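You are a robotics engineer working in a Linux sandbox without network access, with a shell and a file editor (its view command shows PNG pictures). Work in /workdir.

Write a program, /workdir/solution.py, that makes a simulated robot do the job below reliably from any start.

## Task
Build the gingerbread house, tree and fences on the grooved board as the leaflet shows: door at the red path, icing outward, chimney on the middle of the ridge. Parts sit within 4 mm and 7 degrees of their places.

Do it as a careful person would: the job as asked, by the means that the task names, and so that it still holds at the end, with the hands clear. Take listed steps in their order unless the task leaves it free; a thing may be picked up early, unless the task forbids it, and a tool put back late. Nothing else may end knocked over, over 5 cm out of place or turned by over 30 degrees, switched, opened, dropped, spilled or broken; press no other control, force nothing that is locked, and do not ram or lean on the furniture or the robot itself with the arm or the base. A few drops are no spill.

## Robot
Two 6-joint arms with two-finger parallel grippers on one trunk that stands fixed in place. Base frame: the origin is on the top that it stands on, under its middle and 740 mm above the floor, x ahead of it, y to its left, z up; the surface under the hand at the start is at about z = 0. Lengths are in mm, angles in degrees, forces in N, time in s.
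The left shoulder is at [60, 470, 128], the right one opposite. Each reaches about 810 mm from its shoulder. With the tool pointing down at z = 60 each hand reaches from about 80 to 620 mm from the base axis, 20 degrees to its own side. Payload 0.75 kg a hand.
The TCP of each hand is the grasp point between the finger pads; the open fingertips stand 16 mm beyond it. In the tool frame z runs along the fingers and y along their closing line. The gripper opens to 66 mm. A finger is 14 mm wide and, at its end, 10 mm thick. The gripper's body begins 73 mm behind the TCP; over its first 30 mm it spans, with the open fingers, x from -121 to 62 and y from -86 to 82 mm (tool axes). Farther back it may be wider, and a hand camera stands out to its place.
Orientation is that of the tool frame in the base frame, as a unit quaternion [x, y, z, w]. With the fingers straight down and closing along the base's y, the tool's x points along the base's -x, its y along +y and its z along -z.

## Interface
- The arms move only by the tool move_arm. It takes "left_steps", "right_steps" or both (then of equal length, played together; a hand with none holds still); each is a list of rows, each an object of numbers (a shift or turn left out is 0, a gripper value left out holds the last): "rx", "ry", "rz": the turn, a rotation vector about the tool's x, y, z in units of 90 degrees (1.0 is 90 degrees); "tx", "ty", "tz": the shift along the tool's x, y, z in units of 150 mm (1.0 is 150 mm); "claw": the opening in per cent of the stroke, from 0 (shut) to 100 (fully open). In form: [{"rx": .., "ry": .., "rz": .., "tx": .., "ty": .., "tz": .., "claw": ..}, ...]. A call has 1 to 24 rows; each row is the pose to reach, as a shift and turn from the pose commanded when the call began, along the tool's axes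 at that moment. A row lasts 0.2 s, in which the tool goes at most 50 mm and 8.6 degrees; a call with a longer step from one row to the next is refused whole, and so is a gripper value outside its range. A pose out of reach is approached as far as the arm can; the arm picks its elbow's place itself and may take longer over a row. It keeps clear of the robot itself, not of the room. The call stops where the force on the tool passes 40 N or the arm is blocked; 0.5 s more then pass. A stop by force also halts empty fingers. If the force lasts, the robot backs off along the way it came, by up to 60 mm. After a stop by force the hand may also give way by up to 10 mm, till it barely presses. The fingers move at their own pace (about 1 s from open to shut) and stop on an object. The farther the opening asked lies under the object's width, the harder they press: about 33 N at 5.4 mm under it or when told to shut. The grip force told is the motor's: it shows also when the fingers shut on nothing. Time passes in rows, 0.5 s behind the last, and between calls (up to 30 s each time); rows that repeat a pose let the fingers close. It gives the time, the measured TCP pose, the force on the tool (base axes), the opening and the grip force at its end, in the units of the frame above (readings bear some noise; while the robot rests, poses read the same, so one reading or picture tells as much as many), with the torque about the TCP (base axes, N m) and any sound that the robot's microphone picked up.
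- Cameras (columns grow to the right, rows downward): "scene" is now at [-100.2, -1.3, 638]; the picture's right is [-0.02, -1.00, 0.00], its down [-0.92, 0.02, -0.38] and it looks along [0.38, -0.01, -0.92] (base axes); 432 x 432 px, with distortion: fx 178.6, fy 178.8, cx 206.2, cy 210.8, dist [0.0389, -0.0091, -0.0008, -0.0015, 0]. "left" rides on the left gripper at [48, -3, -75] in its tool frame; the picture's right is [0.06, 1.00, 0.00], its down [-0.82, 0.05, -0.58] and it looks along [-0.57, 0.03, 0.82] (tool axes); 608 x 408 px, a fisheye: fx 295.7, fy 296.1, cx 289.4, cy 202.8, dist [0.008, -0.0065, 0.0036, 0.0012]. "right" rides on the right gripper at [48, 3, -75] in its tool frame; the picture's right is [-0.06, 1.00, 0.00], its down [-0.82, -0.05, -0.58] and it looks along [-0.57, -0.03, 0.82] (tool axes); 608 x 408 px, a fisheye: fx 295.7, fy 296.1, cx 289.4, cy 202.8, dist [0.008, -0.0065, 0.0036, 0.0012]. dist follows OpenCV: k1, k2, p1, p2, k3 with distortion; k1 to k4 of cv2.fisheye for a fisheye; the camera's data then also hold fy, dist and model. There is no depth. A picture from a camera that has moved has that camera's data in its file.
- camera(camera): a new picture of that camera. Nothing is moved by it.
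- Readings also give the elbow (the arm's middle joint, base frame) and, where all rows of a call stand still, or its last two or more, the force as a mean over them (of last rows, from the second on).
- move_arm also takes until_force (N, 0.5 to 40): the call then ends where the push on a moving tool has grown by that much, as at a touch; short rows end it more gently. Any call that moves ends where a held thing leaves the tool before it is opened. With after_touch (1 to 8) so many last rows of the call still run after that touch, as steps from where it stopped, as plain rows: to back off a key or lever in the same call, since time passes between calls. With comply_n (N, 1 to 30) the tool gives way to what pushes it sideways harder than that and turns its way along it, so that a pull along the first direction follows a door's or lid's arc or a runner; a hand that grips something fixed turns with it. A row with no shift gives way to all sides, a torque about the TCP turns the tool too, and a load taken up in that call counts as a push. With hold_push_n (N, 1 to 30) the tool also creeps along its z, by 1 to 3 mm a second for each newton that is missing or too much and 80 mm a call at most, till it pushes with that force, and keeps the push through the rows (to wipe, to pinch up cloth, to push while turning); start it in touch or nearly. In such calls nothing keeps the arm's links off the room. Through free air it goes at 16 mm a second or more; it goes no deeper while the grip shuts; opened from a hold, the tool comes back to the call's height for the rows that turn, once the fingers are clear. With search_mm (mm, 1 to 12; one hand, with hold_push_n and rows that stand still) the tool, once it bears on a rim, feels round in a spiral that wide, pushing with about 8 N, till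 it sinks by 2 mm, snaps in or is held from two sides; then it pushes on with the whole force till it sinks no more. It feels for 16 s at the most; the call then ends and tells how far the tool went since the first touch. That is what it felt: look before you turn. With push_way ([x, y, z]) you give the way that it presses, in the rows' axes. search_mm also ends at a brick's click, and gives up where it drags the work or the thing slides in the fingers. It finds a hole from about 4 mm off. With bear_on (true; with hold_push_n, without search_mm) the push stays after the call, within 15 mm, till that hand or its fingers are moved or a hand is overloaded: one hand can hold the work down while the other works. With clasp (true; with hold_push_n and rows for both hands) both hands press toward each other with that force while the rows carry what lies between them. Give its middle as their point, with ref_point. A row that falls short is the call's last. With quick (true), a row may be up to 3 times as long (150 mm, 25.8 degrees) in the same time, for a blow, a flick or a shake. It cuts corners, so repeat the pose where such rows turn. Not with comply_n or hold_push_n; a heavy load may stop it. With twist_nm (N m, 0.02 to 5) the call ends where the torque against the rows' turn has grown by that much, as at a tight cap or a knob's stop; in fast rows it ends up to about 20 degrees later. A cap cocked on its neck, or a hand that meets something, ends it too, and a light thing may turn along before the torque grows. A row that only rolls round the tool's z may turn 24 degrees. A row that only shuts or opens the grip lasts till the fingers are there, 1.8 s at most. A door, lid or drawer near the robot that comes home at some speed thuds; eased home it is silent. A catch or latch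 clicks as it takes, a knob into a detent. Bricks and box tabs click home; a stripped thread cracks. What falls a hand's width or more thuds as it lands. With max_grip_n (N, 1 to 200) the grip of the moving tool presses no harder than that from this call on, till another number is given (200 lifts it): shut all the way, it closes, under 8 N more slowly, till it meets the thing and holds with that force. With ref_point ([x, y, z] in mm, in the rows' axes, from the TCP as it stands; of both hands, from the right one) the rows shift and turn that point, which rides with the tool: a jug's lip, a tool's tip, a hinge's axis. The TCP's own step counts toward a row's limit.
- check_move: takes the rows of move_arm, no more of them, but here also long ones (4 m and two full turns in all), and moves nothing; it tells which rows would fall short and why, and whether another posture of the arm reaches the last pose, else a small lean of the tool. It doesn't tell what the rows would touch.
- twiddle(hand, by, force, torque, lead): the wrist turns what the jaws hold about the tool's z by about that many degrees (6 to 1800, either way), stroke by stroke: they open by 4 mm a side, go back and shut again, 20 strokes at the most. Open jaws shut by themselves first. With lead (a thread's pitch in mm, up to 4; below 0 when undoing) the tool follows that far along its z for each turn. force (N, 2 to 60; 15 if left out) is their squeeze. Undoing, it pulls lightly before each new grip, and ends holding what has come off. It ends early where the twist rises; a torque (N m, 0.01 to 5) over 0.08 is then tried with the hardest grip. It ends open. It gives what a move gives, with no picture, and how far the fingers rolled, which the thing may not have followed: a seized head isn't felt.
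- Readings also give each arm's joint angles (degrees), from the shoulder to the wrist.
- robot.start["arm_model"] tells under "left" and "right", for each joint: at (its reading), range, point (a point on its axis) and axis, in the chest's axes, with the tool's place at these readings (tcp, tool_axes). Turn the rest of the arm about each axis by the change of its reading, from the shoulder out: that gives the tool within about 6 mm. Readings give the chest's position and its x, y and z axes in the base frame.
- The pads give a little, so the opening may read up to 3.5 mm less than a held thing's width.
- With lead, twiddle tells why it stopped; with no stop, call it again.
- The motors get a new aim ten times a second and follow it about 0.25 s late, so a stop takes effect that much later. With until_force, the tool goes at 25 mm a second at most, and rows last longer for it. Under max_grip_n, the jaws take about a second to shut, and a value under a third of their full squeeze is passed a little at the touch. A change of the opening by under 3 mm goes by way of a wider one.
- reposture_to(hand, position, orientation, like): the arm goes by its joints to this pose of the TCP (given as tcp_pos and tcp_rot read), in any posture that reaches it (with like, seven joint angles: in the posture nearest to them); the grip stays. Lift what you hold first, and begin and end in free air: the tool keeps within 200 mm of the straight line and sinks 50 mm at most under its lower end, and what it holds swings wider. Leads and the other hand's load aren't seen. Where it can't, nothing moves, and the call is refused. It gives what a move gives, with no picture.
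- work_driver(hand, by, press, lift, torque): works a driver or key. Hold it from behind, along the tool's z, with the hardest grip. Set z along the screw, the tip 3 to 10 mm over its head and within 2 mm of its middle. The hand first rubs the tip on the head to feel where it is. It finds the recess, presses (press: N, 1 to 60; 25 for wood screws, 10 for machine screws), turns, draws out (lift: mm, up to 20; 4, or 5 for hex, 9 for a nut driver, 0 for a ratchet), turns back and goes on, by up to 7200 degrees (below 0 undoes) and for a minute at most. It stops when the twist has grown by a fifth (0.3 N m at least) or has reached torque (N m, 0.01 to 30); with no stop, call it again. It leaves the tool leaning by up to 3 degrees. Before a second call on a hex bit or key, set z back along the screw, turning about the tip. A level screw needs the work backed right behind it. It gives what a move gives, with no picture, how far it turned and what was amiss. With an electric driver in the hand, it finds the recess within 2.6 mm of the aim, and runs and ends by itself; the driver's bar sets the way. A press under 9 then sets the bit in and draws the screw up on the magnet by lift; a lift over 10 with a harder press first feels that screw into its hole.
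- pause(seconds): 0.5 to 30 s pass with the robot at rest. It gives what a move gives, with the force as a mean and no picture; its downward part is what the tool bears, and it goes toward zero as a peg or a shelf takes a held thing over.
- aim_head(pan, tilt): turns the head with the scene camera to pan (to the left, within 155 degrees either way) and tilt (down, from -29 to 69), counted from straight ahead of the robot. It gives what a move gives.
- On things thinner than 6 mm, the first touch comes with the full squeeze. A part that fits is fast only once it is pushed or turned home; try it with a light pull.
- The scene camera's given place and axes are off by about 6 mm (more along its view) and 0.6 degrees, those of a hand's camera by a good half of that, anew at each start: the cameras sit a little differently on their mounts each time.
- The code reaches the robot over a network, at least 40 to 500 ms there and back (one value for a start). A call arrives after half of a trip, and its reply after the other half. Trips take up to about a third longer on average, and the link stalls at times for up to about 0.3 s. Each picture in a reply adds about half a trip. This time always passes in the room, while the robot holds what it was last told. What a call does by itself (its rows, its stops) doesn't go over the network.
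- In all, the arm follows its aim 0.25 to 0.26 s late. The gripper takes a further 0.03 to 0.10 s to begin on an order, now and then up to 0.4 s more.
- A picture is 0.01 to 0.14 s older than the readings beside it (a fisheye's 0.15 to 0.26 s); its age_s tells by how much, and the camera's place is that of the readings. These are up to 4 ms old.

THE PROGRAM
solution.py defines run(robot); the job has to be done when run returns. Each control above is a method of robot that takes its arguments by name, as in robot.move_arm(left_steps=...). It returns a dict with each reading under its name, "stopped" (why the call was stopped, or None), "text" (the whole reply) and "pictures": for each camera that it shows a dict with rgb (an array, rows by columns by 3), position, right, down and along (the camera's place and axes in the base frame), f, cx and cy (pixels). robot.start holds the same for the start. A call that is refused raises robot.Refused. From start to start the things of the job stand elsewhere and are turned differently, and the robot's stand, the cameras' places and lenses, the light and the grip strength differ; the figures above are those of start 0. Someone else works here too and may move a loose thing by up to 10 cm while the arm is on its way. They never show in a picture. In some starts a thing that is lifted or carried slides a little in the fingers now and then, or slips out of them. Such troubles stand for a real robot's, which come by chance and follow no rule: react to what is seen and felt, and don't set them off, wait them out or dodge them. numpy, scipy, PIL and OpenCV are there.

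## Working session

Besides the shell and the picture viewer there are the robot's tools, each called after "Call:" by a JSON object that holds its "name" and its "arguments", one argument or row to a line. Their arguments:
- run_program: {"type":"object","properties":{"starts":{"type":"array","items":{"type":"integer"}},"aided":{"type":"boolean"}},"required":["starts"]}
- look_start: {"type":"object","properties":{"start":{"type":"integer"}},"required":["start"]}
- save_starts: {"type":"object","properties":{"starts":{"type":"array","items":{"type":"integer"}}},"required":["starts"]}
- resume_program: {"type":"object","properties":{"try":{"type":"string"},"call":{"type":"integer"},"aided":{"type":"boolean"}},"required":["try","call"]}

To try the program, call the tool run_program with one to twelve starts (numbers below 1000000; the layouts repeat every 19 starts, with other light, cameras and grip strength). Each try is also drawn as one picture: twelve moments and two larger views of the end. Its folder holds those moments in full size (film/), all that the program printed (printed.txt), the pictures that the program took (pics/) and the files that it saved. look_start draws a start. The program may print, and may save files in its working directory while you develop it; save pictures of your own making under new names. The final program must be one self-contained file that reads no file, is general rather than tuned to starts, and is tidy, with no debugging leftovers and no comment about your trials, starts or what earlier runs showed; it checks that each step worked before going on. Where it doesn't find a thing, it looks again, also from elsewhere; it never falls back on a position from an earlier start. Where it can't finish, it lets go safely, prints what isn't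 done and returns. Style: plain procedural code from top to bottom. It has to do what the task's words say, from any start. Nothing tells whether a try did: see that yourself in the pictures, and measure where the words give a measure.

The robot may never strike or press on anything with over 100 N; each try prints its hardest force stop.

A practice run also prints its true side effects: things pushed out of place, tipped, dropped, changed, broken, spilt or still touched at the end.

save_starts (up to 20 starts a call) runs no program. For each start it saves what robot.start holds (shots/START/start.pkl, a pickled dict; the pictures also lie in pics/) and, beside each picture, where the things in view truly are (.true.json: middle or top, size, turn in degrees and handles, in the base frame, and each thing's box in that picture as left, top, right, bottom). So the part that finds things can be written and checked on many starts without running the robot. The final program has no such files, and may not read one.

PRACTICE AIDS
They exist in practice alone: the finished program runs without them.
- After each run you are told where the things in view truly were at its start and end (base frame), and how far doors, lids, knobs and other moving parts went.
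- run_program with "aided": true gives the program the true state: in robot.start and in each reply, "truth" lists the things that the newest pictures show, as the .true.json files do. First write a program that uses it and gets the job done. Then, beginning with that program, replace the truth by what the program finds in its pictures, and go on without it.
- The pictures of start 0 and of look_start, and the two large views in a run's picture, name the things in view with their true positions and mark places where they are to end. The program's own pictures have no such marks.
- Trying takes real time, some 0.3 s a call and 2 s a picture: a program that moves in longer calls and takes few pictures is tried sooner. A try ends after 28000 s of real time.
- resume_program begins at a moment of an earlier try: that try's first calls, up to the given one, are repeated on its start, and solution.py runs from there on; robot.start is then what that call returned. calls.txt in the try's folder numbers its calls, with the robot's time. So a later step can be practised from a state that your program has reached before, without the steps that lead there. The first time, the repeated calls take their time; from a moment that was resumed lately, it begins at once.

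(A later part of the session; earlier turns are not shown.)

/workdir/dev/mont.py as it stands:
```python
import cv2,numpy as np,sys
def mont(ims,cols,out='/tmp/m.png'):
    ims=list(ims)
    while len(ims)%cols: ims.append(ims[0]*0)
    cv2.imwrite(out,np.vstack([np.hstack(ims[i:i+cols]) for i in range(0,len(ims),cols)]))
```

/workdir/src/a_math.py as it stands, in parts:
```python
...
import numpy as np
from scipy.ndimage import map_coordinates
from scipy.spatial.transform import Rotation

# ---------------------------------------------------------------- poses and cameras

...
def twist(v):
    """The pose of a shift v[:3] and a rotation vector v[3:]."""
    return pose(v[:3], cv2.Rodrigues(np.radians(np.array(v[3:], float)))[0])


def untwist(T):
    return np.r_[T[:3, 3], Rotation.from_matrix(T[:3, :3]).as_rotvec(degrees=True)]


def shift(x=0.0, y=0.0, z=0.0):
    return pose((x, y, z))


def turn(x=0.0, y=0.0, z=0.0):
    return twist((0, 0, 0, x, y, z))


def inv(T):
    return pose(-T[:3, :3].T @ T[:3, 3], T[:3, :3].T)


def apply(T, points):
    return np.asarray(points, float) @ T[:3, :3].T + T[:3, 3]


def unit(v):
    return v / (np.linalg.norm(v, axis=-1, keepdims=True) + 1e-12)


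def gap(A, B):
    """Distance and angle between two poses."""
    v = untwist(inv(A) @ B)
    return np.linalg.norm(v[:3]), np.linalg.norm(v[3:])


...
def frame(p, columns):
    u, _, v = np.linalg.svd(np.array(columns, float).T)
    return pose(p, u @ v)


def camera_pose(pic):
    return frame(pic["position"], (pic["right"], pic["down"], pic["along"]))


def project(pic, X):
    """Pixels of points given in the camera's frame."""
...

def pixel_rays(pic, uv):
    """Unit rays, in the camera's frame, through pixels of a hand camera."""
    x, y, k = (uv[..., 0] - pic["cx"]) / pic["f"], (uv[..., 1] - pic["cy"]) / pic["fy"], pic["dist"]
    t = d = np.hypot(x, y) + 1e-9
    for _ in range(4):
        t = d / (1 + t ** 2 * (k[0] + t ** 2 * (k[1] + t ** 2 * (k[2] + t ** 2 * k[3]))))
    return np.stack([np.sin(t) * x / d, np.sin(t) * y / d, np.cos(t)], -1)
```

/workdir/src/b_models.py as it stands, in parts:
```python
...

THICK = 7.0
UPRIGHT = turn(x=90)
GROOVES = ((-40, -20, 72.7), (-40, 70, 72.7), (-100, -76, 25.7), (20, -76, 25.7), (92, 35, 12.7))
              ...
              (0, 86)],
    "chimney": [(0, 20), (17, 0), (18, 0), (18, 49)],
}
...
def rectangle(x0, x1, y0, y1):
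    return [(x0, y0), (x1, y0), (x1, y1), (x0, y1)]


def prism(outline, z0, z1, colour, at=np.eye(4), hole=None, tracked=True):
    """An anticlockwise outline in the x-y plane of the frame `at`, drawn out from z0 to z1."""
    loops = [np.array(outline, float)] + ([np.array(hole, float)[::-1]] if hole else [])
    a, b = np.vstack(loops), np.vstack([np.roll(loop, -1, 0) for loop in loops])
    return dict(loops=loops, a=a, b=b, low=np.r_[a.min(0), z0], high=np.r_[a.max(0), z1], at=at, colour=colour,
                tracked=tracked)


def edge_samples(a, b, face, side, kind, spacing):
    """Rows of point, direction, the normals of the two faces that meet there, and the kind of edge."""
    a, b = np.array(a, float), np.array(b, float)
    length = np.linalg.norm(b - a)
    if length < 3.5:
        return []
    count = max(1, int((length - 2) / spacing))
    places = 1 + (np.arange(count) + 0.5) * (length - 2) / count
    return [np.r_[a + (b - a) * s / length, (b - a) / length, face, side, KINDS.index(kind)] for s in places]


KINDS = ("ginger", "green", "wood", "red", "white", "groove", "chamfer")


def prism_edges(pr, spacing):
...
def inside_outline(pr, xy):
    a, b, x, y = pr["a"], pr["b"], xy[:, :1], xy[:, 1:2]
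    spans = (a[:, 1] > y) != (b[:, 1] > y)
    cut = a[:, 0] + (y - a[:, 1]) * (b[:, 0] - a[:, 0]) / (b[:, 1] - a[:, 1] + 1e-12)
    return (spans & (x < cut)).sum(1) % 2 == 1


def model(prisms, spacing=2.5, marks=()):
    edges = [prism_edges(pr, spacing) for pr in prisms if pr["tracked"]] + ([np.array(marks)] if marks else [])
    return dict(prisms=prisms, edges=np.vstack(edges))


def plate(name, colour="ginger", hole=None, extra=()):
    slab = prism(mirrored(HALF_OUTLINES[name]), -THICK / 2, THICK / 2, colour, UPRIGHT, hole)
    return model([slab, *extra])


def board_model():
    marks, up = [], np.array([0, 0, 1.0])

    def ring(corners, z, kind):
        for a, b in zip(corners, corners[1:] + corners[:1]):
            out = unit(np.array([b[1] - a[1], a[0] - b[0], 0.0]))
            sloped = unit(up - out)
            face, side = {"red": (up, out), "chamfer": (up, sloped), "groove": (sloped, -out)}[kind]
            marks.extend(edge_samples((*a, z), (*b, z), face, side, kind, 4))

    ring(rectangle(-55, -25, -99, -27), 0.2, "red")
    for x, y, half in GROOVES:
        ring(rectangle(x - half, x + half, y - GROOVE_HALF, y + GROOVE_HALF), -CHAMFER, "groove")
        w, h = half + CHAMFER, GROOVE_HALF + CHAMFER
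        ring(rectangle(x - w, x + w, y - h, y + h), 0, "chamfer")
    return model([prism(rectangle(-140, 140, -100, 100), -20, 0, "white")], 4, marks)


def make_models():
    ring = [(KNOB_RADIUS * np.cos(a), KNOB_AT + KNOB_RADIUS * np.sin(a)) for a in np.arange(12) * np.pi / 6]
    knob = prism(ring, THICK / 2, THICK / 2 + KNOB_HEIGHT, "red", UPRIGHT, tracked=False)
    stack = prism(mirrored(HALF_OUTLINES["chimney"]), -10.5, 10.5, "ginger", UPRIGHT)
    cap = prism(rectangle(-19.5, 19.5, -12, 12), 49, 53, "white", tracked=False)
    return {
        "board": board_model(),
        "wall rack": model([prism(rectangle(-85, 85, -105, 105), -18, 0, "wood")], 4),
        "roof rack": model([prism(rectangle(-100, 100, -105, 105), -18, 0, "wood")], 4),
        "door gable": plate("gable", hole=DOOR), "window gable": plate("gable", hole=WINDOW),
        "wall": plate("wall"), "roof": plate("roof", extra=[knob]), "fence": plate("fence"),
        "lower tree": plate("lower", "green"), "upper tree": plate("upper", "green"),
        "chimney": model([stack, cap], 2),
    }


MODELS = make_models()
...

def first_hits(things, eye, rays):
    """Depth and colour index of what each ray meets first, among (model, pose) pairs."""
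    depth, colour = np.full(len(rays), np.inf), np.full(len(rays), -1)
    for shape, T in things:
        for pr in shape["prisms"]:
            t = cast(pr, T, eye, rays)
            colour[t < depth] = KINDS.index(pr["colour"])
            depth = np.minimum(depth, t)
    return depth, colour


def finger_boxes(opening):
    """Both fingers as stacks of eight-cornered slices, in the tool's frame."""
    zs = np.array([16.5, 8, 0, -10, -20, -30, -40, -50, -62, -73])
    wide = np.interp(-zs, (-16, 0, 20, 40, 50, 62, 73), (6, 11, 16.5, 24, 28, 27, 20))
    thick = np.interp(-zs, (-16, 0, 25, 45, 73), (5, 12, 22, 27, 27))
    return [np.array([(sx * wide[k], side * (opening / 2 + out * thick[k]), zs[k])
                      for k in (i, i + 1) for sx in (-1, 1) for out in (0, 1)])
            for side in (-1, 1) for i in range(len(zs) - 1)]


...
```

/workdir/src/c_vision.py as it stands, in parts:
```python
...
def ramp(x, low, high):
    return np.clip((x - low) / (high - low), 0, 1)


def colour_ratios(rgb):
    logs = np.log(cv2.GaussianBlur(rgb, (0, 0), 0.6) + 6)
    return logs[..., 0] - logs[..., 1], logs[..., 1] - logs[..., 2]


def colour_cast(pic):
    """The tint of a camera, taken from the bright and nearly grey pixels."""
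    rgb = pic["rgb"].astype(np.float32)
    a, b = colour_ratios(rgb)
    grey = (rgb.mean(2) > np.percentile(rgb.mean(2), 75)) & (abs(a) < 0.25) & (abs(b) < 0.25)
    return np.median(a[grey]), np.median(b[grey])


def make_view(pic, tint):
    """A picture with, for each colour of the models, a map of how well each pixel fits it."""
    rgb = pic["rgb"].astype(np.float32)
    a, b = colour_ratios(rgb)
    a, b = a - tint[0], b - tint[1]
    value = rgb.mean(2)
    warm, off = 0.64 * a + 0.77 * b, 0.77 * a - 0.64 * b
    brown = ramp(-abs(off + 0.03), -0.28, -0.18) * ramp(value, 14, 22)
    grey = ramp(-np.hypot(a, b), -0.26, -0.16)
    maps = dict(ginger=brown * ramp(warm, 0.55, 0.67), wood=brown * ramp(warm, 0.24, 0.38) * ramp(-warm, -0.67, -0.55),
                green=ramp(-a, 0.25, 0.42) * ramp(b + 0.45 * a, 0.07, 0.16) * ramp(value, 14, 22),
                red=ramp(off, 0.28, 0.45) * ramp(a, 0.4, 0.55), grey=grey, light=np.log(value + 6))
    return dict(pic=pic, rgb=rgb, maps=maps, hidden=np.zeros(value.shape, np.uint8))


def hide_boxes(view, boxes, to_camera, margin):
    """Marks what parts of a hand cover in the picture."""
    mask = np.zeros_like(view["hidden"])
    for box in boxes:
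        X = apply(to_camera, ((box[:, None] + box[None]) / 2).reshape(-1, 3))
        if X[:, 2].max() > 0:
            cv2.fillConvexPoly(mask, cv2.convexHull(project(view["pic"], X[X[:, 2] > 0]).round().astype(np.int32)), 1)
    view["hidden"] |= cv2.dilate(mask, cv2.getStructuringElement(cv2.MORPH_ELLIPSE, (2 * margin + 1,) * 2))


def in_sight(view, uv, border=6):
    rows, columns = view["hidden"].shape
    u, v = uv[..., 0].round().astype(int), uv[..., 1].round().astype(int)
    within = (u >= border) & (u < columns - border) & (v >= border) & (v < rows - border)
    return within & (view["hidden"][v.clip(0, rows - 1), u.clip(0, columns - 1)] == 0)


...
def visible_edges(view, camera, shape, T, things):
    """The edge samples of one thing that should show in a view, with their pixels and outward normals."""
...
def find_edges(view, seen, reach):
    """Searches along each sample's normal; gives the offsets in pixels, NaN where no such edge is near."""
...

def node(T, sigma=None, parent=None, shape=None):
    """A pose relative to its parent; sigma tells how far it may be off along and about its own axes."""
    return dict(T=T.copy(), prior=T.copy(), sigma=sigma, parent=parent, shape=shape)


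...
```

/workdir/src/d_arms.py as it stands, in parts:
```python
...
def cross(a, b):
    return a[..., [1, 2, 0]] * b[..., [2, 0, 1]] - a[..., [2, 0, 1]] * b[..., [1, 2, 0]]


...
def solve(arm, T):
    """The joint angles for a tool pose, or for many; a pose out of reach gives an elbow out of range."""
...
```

View /tmp/m.png

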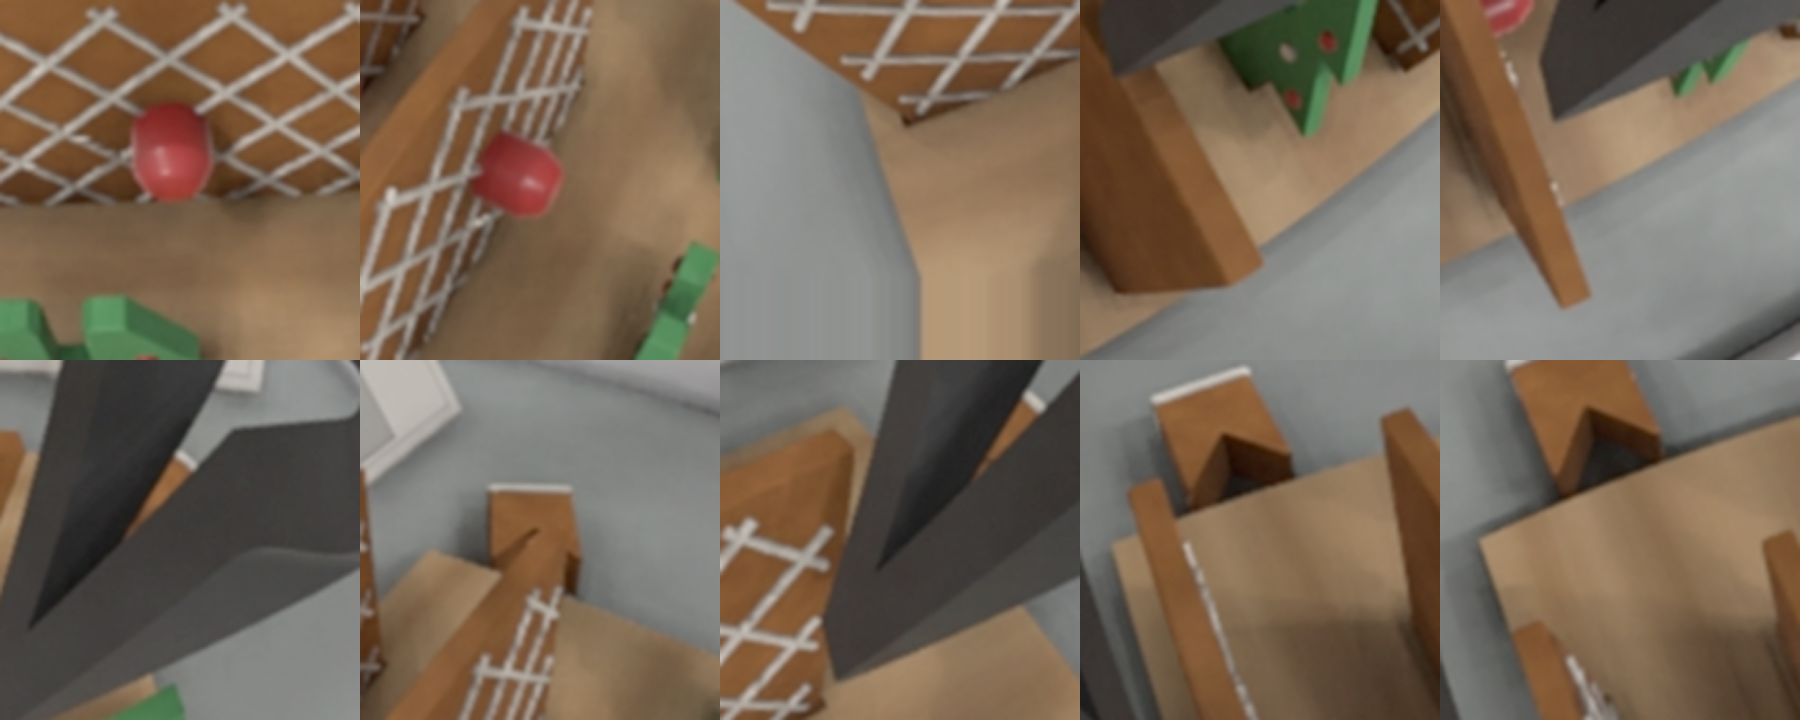

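```bash
cd /workdir && python3 - <<'E'
s=open('/workdir/src/a_math.py').read()
a=s.index('def pixel_rays')
s=s[:a]+'''def pixel_rays(pic, uv):
    """Unit rays through pixels, in the camera's frame."""
    x, y, k = (uv[..., 0] - pic["cx"]) / pic["f"], (uv[..., 1] - pic["cy"]) / pic["fy"], pic["dist"]
    terms = k if pic["model"] == "fisheye" else (k[0], k[1], k[4], 0)
    t = d = np.hypot(x, y) + 1e-9
    for _ in range(4):
        t = d / (1 + t ** 2 * (terms[0] + t ** 2 * (terms[1] + t ** 2 * (terms[2] + t ** 2 * terms[3]))))
    t = t if pic["model"] == "fisheye" else np.arctan(t)
    return np.stack([np.sin(t) * x / d, np.sin(t) * y / d, np.cos(t)], -1)
'''
s=s.replace('from scipy.ndimage import map_coordinates\n','from scipy.ndimage import map_coordinates\nfrom scipy.optimize import least_squares\nfrom scipy.sparse.csgraph import dijkstra\n')
s=s.replace('''def gap(A, B):''','''def length(v):
    return np.linalg.norm(v, axis=-1)


def gap(A, B):''')
open('/workdir/src/a_math.py','w').write(s)

s=open('/workdir/src/b_models.py').read()
s=s.replace('''    length = np.linalg.norm(b - a)
    if length < 3.5:
        return []
    count = max(1, int((length - 2) / spacing))
    places = 1 + (np.arange(count) + 0.5) * (length - 2) / count
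    return [np.r_[a + (b - a) * s / length, (b - a) / length, face, side, KINDS.index(kind)] for s in places]


KINDS = ("ginger", "green", "wood", "red", "white", "groove", "chamfer")
''','''    span, way = length(b - a) - 2, unit(b - a)
    count = max(1, int(span / spacing)) * (span > 1.5)
    return [np.r_[a + way * (1 + (i + 0.5) * span / count), way, face, side, KINDS.index(kind)] for i in range(count)]
''')
s=s.replace('THICK = 7.0\n','KINDS = ("ginger", "green", "wood", "red", "white", "groove", "chamfer")\nTHICK = 7.0\n')
a=s.index('def model('); b=s.index('def plate(')
s=s[:a]+'''def surface_points(pr, spacing):
    rim = np.vstack([np.linspace(a, b, int(length(b - a) / spacing) + 1, endpoint=False)
                     for a, b in zip(pr["a"], pr["b"])])
    x, y, z = (np.linspace(a, b, int((b - a) / spacing / 2) + 2) for a, b in zip(pr["low"], pr["high"]))
    face = np.array(list(itertools.product(x, y)))
    layers = [(rim, level) for level in z] + [(face[inside_outline(pr, face)], level) for level in z[[0, -1]]]
    return apply(pr["at"], np.vstack([np.c_[xy, np.full(len(xy), level)] for xy, level in layers]))


def model(prisms, spacing=2.5, marks=(), paint=()):
    """A thing's prisms, the samples of its edges that are sought in pictures, and points on its surface."""
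    edges = [prism_edges(pr, spacing) for pr in prisms if pr["tracked"]] + ([np.array(marks)] if marks else [])
    points = np.vstack([surface_points(pr, 1.6 * spacing) for pr in prisms])
    return dict(prisms=prisms, paint=list(paint), edges=np.vstack(edges), points=points,
                box=np.array([points.min(0), points.max(0)]))


'''+s[b:]
s=s.replace('''    ring(rectangle(-55, -25, -99, -27), 0.2, "red")
''','''    path = rectangle(-55, -25, -99, -27)
    ring(path, 0.2, "red")
''').replace('''"white")], 4, marks)''','''"white")], 4, marks, [prism(path, 0, 0.2, "red")])''')
s=s.replace('''        "chimney": model([stack, cap], 2),
''','''        "chimney": model([stack, cap], 2),
        "leaflet": model([prism([(-97, 0), (97, 0), (0, 265)], -210, 210, "white", turn(z=90) @ UPRIGHT)], 7),
''')
s=s.replace('''"chimney": [(0, 20), (17, 0), (18, 0), (18, 49)],''','''"chimney": [(0, 22), (17.6, 0), (18, 0), (18, 50)],''').replace("-12, 12), 49, 53","-12, 12), 50, 53")
s=s.replace('''def first_hits(things, eye, rays):''','''def first_hits(things, eye, rays, painted=False):''').replace('''        for pr in shape["prisms"]:
            t = cast''','''        for pr in shape["prisms"] + shape["paint"] * painted:
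            t = cast''')
a=s.index('def finger_boxes')
s=s[:a]+'''# A finger's half width and thickness along the tool's z, and the boxes of the hand's body, in the tool's frame.
FINGER_Z = np.array([-73, -62, -50, -40, -30, -20, -10, 0, 8, 16.0])
FINGER_WIDE = np.array([20, 27, 28, 24, 20.3, 16.5, 13.8, 11, 8.8, 6.5])
FINGER_THICK = np.array([27, 27, 27, 26, 23.5, 20, 16, 12, 10, 8.0])
BODY = np.array([((-22, -86, -103), (22, 86, -73)), ((-36, -38, -215), (34, 38, -78)),
                 ((-121, -23, -147), (-36, 23, -87)), ((34, -12, -90), (62, 12, -61))], float)


def corners(box):
    return np.array(list(itertools.product(*np.transpose(box))))


def finger_boxes(opening):
    """Both fingers as stacks of eight-cornered slices, in the tool's frame."""
    return [np.array([(sx * FINGER_WIDE[k], side * (opening / 2 + out * FINGER_THICK[k]), FINGER_Z[k])
                      for k in (i, i + 1) for sx in (-1, 1) for out in (0, 1)])
            for side in (-1, 1) for i in range(len(FINGER_Z) - 1)]


def box_distance(box, P):
    return length(np.maximum(np.maximum(box[0] - P, P - box[1]), 0))


def hand_distance(P, opening):
    """How far points, given in the tool's frame, lie from the fingers and the body of the hand."""
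    x, y, z = abs(P[:, 0]), abs(P[:, 1]) - opening / 2, P[:, 2]
    outside = np.c_[0.95 * (x - np.interp(z, FINGER_Z, FINGER_WIDE)),
                    np.maximum(-y, 0.95 * (y - np.interp(z, FINGER_Z, FINGER_THICK))),
                    np.maximum(z - FINGER_Z[-1], FINGER_Z[0] - z)]
    return np.min([length(np.maximum(outside, 0))] + [box_distance(box, P) for box in BODY], 0)
'''
open('/workdir/src/b_models.py','w').write(s)

s=open('/workdir/src/c_vision.py').read()
a=s.index('def make_view'); b=s.index('def in_sight')
s=s[:a]+'''def make_view(pic, tint):
    """A picture with, for each colour of the models, a map of how well each pixel fits it."""
    rgb = pic["rgb"].astype(np.float32)
    a, b = colour_ratios(rgb)
    a, b = a - tint[0], b - tint[1]
    value = rgb.mean(2)
    warm, off = 0.64 * a + 0.77 * b, 0.77 * a - 0.64 * b
    brown = ramp(-abs(off + 0.03), -0.28, -0.18) * ramp(value, 14, 22)
    grey = ramp(-np.hypot(a, b), -0.26, -0.16)
    maps = dict(ginger=brown * ramp(warm, 0.55, 0.67), wood=brown * ramp(warm, 0.24, 0.38) * ramp(-warm, -0.67, -0.55),
                green=ramp(-a, 0.25, 0.42) * ramp(b + 0.45 * a, 0.07, 0.16) * ramp(value, 14, 22),
                red=ramp(off, 0.28, 0.45) * ramp(a, 0.4, 0.55), grey=grey, light=np.log(value + 6))
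    return dict(pic=pic, rgb=rgb, maps=maps, hidden=np.zeros(value.shape, np.uint8))


def hide_boxes(view, boxes, to_camera, margin):
    """Marks what parts of an arm cover in the picture."""
    mask = np.zeros_like(view["hidden"])
    for box in boxes:
        X = apply(to_camera, ((box[:, None] + box[None]) / 2).reshape(-1, 3))
        if X[:, 2].max() > 0:
            cv2.fillConvexPoly(mask, cv2.convexHull(project(view["pic"], X[X[:, 2] > 0]).round().astype(np.int32)), 1)
    view["hidden"] |= cv2.dilate(mask, cv2.getStructuringElement(cv2.MORPH_ELLIPSE, (2 * margin + 1,) * 2))


'''+s[b:]
a=s.index('def node(')
s=s[:a]+'''def node(T, parent=None, shape=None, sigma=None):
    """A pose relative to its parent; sigma tells how far it may be off along and about its own axes."""
    return dict(T=T, parent=parent, shape=shape, sigma=sigma)


def placed_at(nodes, name):
    n = nodes[name]
    return n["T"] if n["parent"] is None else placed_at(nodes, n["parent"]) @ n["T"]


def lineage(nodes, name):
    return [] if name is None else [name] + lineage(nodes, nodes[name]["parent"])


def solids(nodes):
    return [(n["shape"], placed_at(nodes, name)) for name, n in nodes.items() if n["shape"]]


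def edge_slopes(nodes, free, view, camera, name, seen):
    """Pixels of edge samples, and how far they move along their normals when the free poses change."""
    C, W = placed_at(nodes, camera), apply(placed_at(nodes, name), seen["P"])
    X = apply(inv(C), W)
    uv = project(view["pic"], X)
    grad = np.stack([((project(view["pic"], X + 0.05 * e) - uv) * seen["normal"]).sum(1) for e in np.eye(3)], 1)
    grad = grad @ C[:3, :3].T / 0.05
    J = np.zeros((len(W), 6 * len(free)))
    for sign, start in ((1, name), (-1, camera)):
        for link in set(lineage(nodes, start)) & set(free):
            T, i = placed_at(nodes, link), 6 * free.index(link)
            J[:, i:i + 6] += sign * np.c_[grad @ T[:3, :3], np.radians(np.cross(W - T[:3, 3], grad) @ T[:3, :3])]
    return uv, J


def loose_links(nodes, names):
    """The nodes that may move under the named ones, and the weights of their present poses."""
    free = sorted({link for name in names for link in lineage(nodes, name) if nodes[link]["sigma"] is not None})
    return free, np.concatenate([1 / np.array(nodes[name]["sigma"], float) ** 2 for name in free])


def fit(given, views, tracked, reaches=(8, 4, 2, 1.5)):
    """A copy of the nodes, moved till the tracked things' edges lie on those in the views ({camera node: view}).

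    Each tracked node is also told how many of its samples should show and how many do.
    """
    nodes = {name: dict(n) for name, n in given.items()}
    free, stiffness = loose_links(nodes, [*tracked, *views])
    for reach in reaches:
        things, matches = solids(nodes), []
        for name in tracked:
            nodes[name].update(shown=0, matched=0)
            for camera, view in views.items():
                seen = visible_edges(view, placed_at(nodes, camera), nodes[name]["shape"], placed_at(nodes, name), things)
                if len(seen["P"]):
                    offset = find_edges(view, seen, reach)
                    nodes[name]["shown"] += (seen["kind"] != KINDS.index("chamfer")).sum()
                    seen["target"] = seen["uv"] + seen["normal"] * offset[:, None]
                    seen = {key: value[np.isfinite(offset)] for key, value in seen.items()}
                    matches.append((view, camera, name, seen))
        for scale in np.geomspace(reach, max(0.5, reach / 5), 4):
            data = np.zeros((len(stiffness),) * 2)
            pull = -stiffness * np.concatenate([untwist(inv(given[name]["T"]) @ nodes[name]["T"]) for name in free])
            for view, camera, name, seen in matches:
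                uv, J = edge_slopes(nodes, free, view, camera, name, seen)
                seen["miss"] = ((seen["target"] - uv) * seen["normal"]).sum(1)
                weight = 1 / (1 + (seen["miss"] / scale) ** 2) ** 2 / max(1, scale) ** 2
                data += (J * weight[:, None]).T @ J
                pull += J.T @ (weight * seen["miss"])
            for name, step in zip(free, np.linalg.solve(data + np.diag(stiffness), pull).reshape(-1, 6)):
                nodes[name]["T"] = nodes[name]["T"] @ twist(step)
    for _, _, name, seen in matches:
        nodes[name]["matched"] += ((abs(seen["miss"]) < 1) & (seen["kind"] != KINDS.index("chamfer"))).sum()
    for i, name in enumerate(free):
        nodes[name]["information"] = data[6 * i:6 * i + 6, 6 * i:6 * i + 6]
    return nodes


def support(n):
    """The share of a fitted thing's edge samples that were found in the pictures."""
    return n["matched"] / max(n["shown"], 20)


# ---------------------------------------------------------------- searching for things by their colours

TABLE = np.array([(40, -600, -1), (700, 600, 1)], float)


def table_points(eye, rays, z=0.0):
    return eye + rays * ((z - eye[2]) / np.minimum(rays[:, 2], -1e-3))[:, None]


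def colour_evidence(view, camera, things):
    """For each pixel: its ray, how well it fits each colour, and the depth and fit of what is known to be there."""
    maps, eye = view["maps"], camera[:3, 3]
    uv = np.stack(np.meshgrid(*map(np.arange, view["hidden"].shape[::-1])), -1).reshape(-1, 2)
    rays = pixel_rays(view["pic"], uv) @ camera[:3, :3].T
    depth, colour = first_hits(things, eye, rays, True)
    ginger, green, wood, red, grey, light = (maps[k].ravel() for k in (*KINDS[:4], "grey", "light"))
    usable = ((box_distance(TABLE, table_points(eye, rays)) == 0) | (colour >= 0)) & (view["hidden"].ravel() == 0)
    usable &= light > 3
    level = np.percentile(light[usable & (colour < 0) & (grey > 0.5)], 40)
    bright = ramp(light - level, 0.15, 0.3)
    fits = np.array([np.maximum(ginger, 0.6 * wood), green, np.maximum(wood, 0.7 * ginger), red, grey * bright,
                     grey * (1 - bright) + 0.2 * (1 - grey)]) * usable
    return dict(uv=uv, rays=rays, eye=eye, fits=fits, depth=depth, known=fits[colour, np.arange(len(uv))])


def blobs(view, evidence, kind, height):
    """Middles, at that height, and areas of the patches of a colour that no known thing explains; largest first."""
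    mask = evidence["fits"][KINDS.index(kind)] - evidence["known"] > 0.45
    mask = cv2.morphologyEx(mask.reshape(view["hidden"].shape).astype(np.uint8), cv2.MORPH_OPEN, np.ones((2, 2)))
    count, labels = cv2.connectedComponents(cv2.dilate(mask, np.ones((5, 5))))
    labels, places = (labels * mask).ravel(), table_points(evidence["eye"], evidence["rays"], height)
    area = (length(places - evidence["eye"]) / view["pic"]["f"]) ** 2
    if view["pic"]["model"] != "fisheye":
        area *= np.cos(np.arctan(length(evidence["uv"] - (view["pic"]["cx"], view["pic"]["cy"])) / view["pic"]["f"])) ** 3
    sizes = np.bincount(labels, area, count)
    return [(np.average(places[labels == i], 0, area[labels == i]), sizes[i]) for i in np.argsort(-sizes) if i]


def hunt(view, camera, pieces, stances, kind, known):
    """Likely poses of a group of (model, pose) pieces on the table, best first, by drawing it over the picture.

    Tried are all turns of each stance, about each unexplained patch of the group's colour `kind`.
    """
    evidence, found = colour_evidence(view, camera, known), []
    eye, key = evidence["eye"], KINDS.index(kind)
    points = np.vstack([apply(T @ pr["at"], corners((pr["low"], pr["high"]))) for shape, T in pieces
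                        for pr in shape["prisms"] + shape["paint"] if pr["colour"] == kind])
    middle = (points.min(0) + points.max(0)) / 2
    radius = max(length(apply(T, shape["points"]) - middle).max() for shape, T in pieces)
    least = 0.12 * np.prod(np.sort(np.ptp(points, axis=0))[1:])
    for place, area in blobs(view, evidence, kind, apply(stances[0], middle)[2])[:4]:
        near = np.flatnonzero(length(np.cross(evidence["rays"], place - eye)) < 1.25 * radius + 15)
        near = near[(evidence["uv"][near] % max(1, int((len(near) / 1800) ** 0.5)) == 0).all(1)]

        def pose_of(stance, guess):
            return shift(*guess[:2]) @ turn(z=guess[2]) @ shift(*-apply(stance, middle)[:2]) @ stance

        def gain(stance, guess):
            T = pose_of(stance, guess)
            depth, colour = first_hits([(shape, T @ at) for shape, at in pieces], eye, evidence["rays"][near], True)
            front = depth < evidence["depth"][near]
            weights = np.where(colour == key, 3 if kind == "red" else 1, 1) * front
            return (weights * (evidence["fits"][colour, near] - evidence["known"][near])).mean()

        for stance in stances if area > least else ():
            guesses = [np.r_[place[:2], angle] for angle in range(0, 360, 15)]
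            for guess in sorted(guesses, key=lambda g: -gain(stance, g))[:3]:
                best, step = gain(stance, guess), np.array([radius / 5, radius / 5, 8])
                while step[2] > 0.9:
                    tries = guess + np.vstack([np.diag(step), -np.diag(step)])
                    gains = [gain(stance, g) for g in tries]
                    if max(gains) > best:
                        best, guess = max(gains), tries[np.argmax(gains)]
                    else:
                        step /= 2
                found.append((best, pose_of(stance, guess)))
    return sorted(found, key=lambda pair: -pair[0])
'''
open('/workdir/src/c_vision.py','w').write(s)
E
cat >> dev/lib.py <<'E'
def truth(s):
    return json.load(open(f'/workdir/shots/{s%19}/pics/000_scene.true.json'))['things']
def tpose(t,z=None):
    return shift(t['centre'][0],t['centre'][1],t['foot_top_z'][1] if z is None else z)@turn(z=t['yaw'])
def tget(tr,n): return [t for t in tr if n in t['name']]
E
cat > /tmp/a.py <<'E'
exec(open('/workdir/dev/lib.py').read())
M=MODELS
groups={'board':([(M['board'],np.eye(4))],[shift(z=20)],'red'),
'wall rack':([(M['wall rack'],np.eye(4))]+[(M[n],shift(0,y,-12)) for n,y in (('wall',-84),('wall',-28),('door gable',28),('window gable',84))],[shift(z=18)],'wood'),
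'roof rack':([(M['roof rack'],np.eye(4))]+[(M[n],shift(*p)) for n,p in (('fence',(50,-84,-12)),('fence',(-50,-84,-12)),('lower tree',(-50,-34,-12)),('upper tree',(50,-34,-8)),('roof',(-28,26,-12)),('roof',(-28,88,-12)))],[shift(z=18)],'wood'),
'leaflet':([(M['leaflet'],np.eye(4))],[np.eye(4)],'white')}
for s in range(0,19,2):
    st=pickle.load(open(f'shots/{s}/start.pkl','rb')); pic=st['pictures']['scene']; tr=truth(s)
    v=make_view(pic,colour_cast(pic)); C=camera_pose(pic); known=[]; out=''
    for n,(pcs,stc,k) in groups.items():
        t0=time.time(); f=hunt(v,C,pcs,stc,k,known)
        T=f[0][1]; known+=[(m,T@a) for m,a in pcs]; d=untwist(inv(tpose(tget(tr,n)[0]))@T)
        oth=[g for g,U in f if gap(U,T)[0]>40 or gap(U,T)[1]>20]
        out+=' | %.2f/%.2f %4.0f %4.0f %4.0f %.0fs'%(f[0][0],oth[0] if oth else 0,d[0],d[1],d[5],time.time()-t0)
    print(s,out)
E
python3 /tmp/a.py
```

```text
0  | 0.10/0.06   -7    7    1 1s | 0.13/0.11   -6    4    0 2s | 0.14/0.09    2    7   -0 2s | 0.02/0.02   19  165 -102 1sTraceback (most recent call last):
  File "/tmp/a.py", line 12, in <module>
    T=f[0][1]; known+=[(m,T@a) for m,a in pcs]; d=untwist(inv(tpose(tget(tr,n)[0]))@T)
      ~^^^
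IndexError: list index out of range
```

```bash
cd /workdir && cat > /tmp/b.py <<'E'
exec(open('/workdir/dev/lib.py').read())
ims=[]
for s in (0,2,5,4):
    st=pickle.load(open(f'shots/{s}/start.pkl','rb')); pic=st['pictures']['scene']
    v=make_view(pic,colour_cast(pic)); C=camera_pose(pic); e=colour_evidence(v,C,[])
    F=e['fits'].reshape(6,432,432)
    cols=np.array([(0,80,200),(0,200,0),(120,200,230),(255,0,255),(255,255,255),(70,70,70)])
    ims.append(cv2.resize(np.einsum('kij,kc->ijc',F*(F==F.max(0)),cols).clip(0,255).astype('u1')[40:300,40:400],None,fx=2,fy=2,interpolation=0))
    for k in ('red','wood','white'): print(s,k,[(p.round().tolist(),int(a)) for p,a in blobs(v,e,k,20)[:4]])
mont(ims,2)
E
python3 /tmp/b.py
```

```text
0 red [([207.0, 38.0, 20.0], 1240), ([321.0, -275.0, 20.0], 341), ([389.0, -276.0, 20.0], 230)]
0 wood [([275.0, 286.0, 20.0], 28940), ([290.0, -288.0, 20.0], 28755), ([515.0, -444.0, 20.0], 134)]
0 white [([268.0, -8.0, 20.0], 45697), ([567.0, -320.0, 20.0], 16027), ([50.0, 249.0, 20.0], 4582), ([493.0, -163.0, 20.0], 4127)]
2 red [([310.0, -69.0, 20.0], 1220), ([414.0, -261.0, 20.0], 321), ([483.0, -262.0, 20.0], 110)]
2 wood [([386.0, 283.0, 20.0], 28543), ([383.0, -270.0, 20.0], 25484)]
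2 white [([307.0, 10.0, 20.0], 41380), ([240.0, 534.0, 20.0], 11322), ([592.0, -263.0, 20.0], 4328), ([580.0, -98.0, 20.0], 3830)]
5 red [([243.0, -11.0, 20.0], 1348), ([365.0, -353.0, 20.0], 396), ([433.0, -356.0, 20.0], 209)]
5 wood [([341.0, 221.0, 20.0], 28343), ([336.0, -355.0, 20.0], 26053)]
5 white [([301.0, -59.0, 20.0], 41817), ([505.0, 558.0, 20.0], 5978), ([563.0, -184.0, 20.0], 5432), ([583.0, -534.0, 20.0], 4774)]
4 red [([186.0, 46.0, 20.0], 1350), ([317.0, -330.0, 20.0], 345), ([386.0, -335.0, 20.0], 256)]
4 wood [([274.0, 273.0, 20.0], 28432), ([286.0, -337.0, 20.0], 27780), ([513.0, -222.0, 20.0], 394), ([523.0, -435.0, 20.0], 284)]
4 white [([244.0, -6.0, 20.0], 46375), ([526.0, -246.0, 20.0], 23846), ([192.0, 541.0, 20.0], 5121), ([48.0, 257.0, 20.0], 3847)]
```

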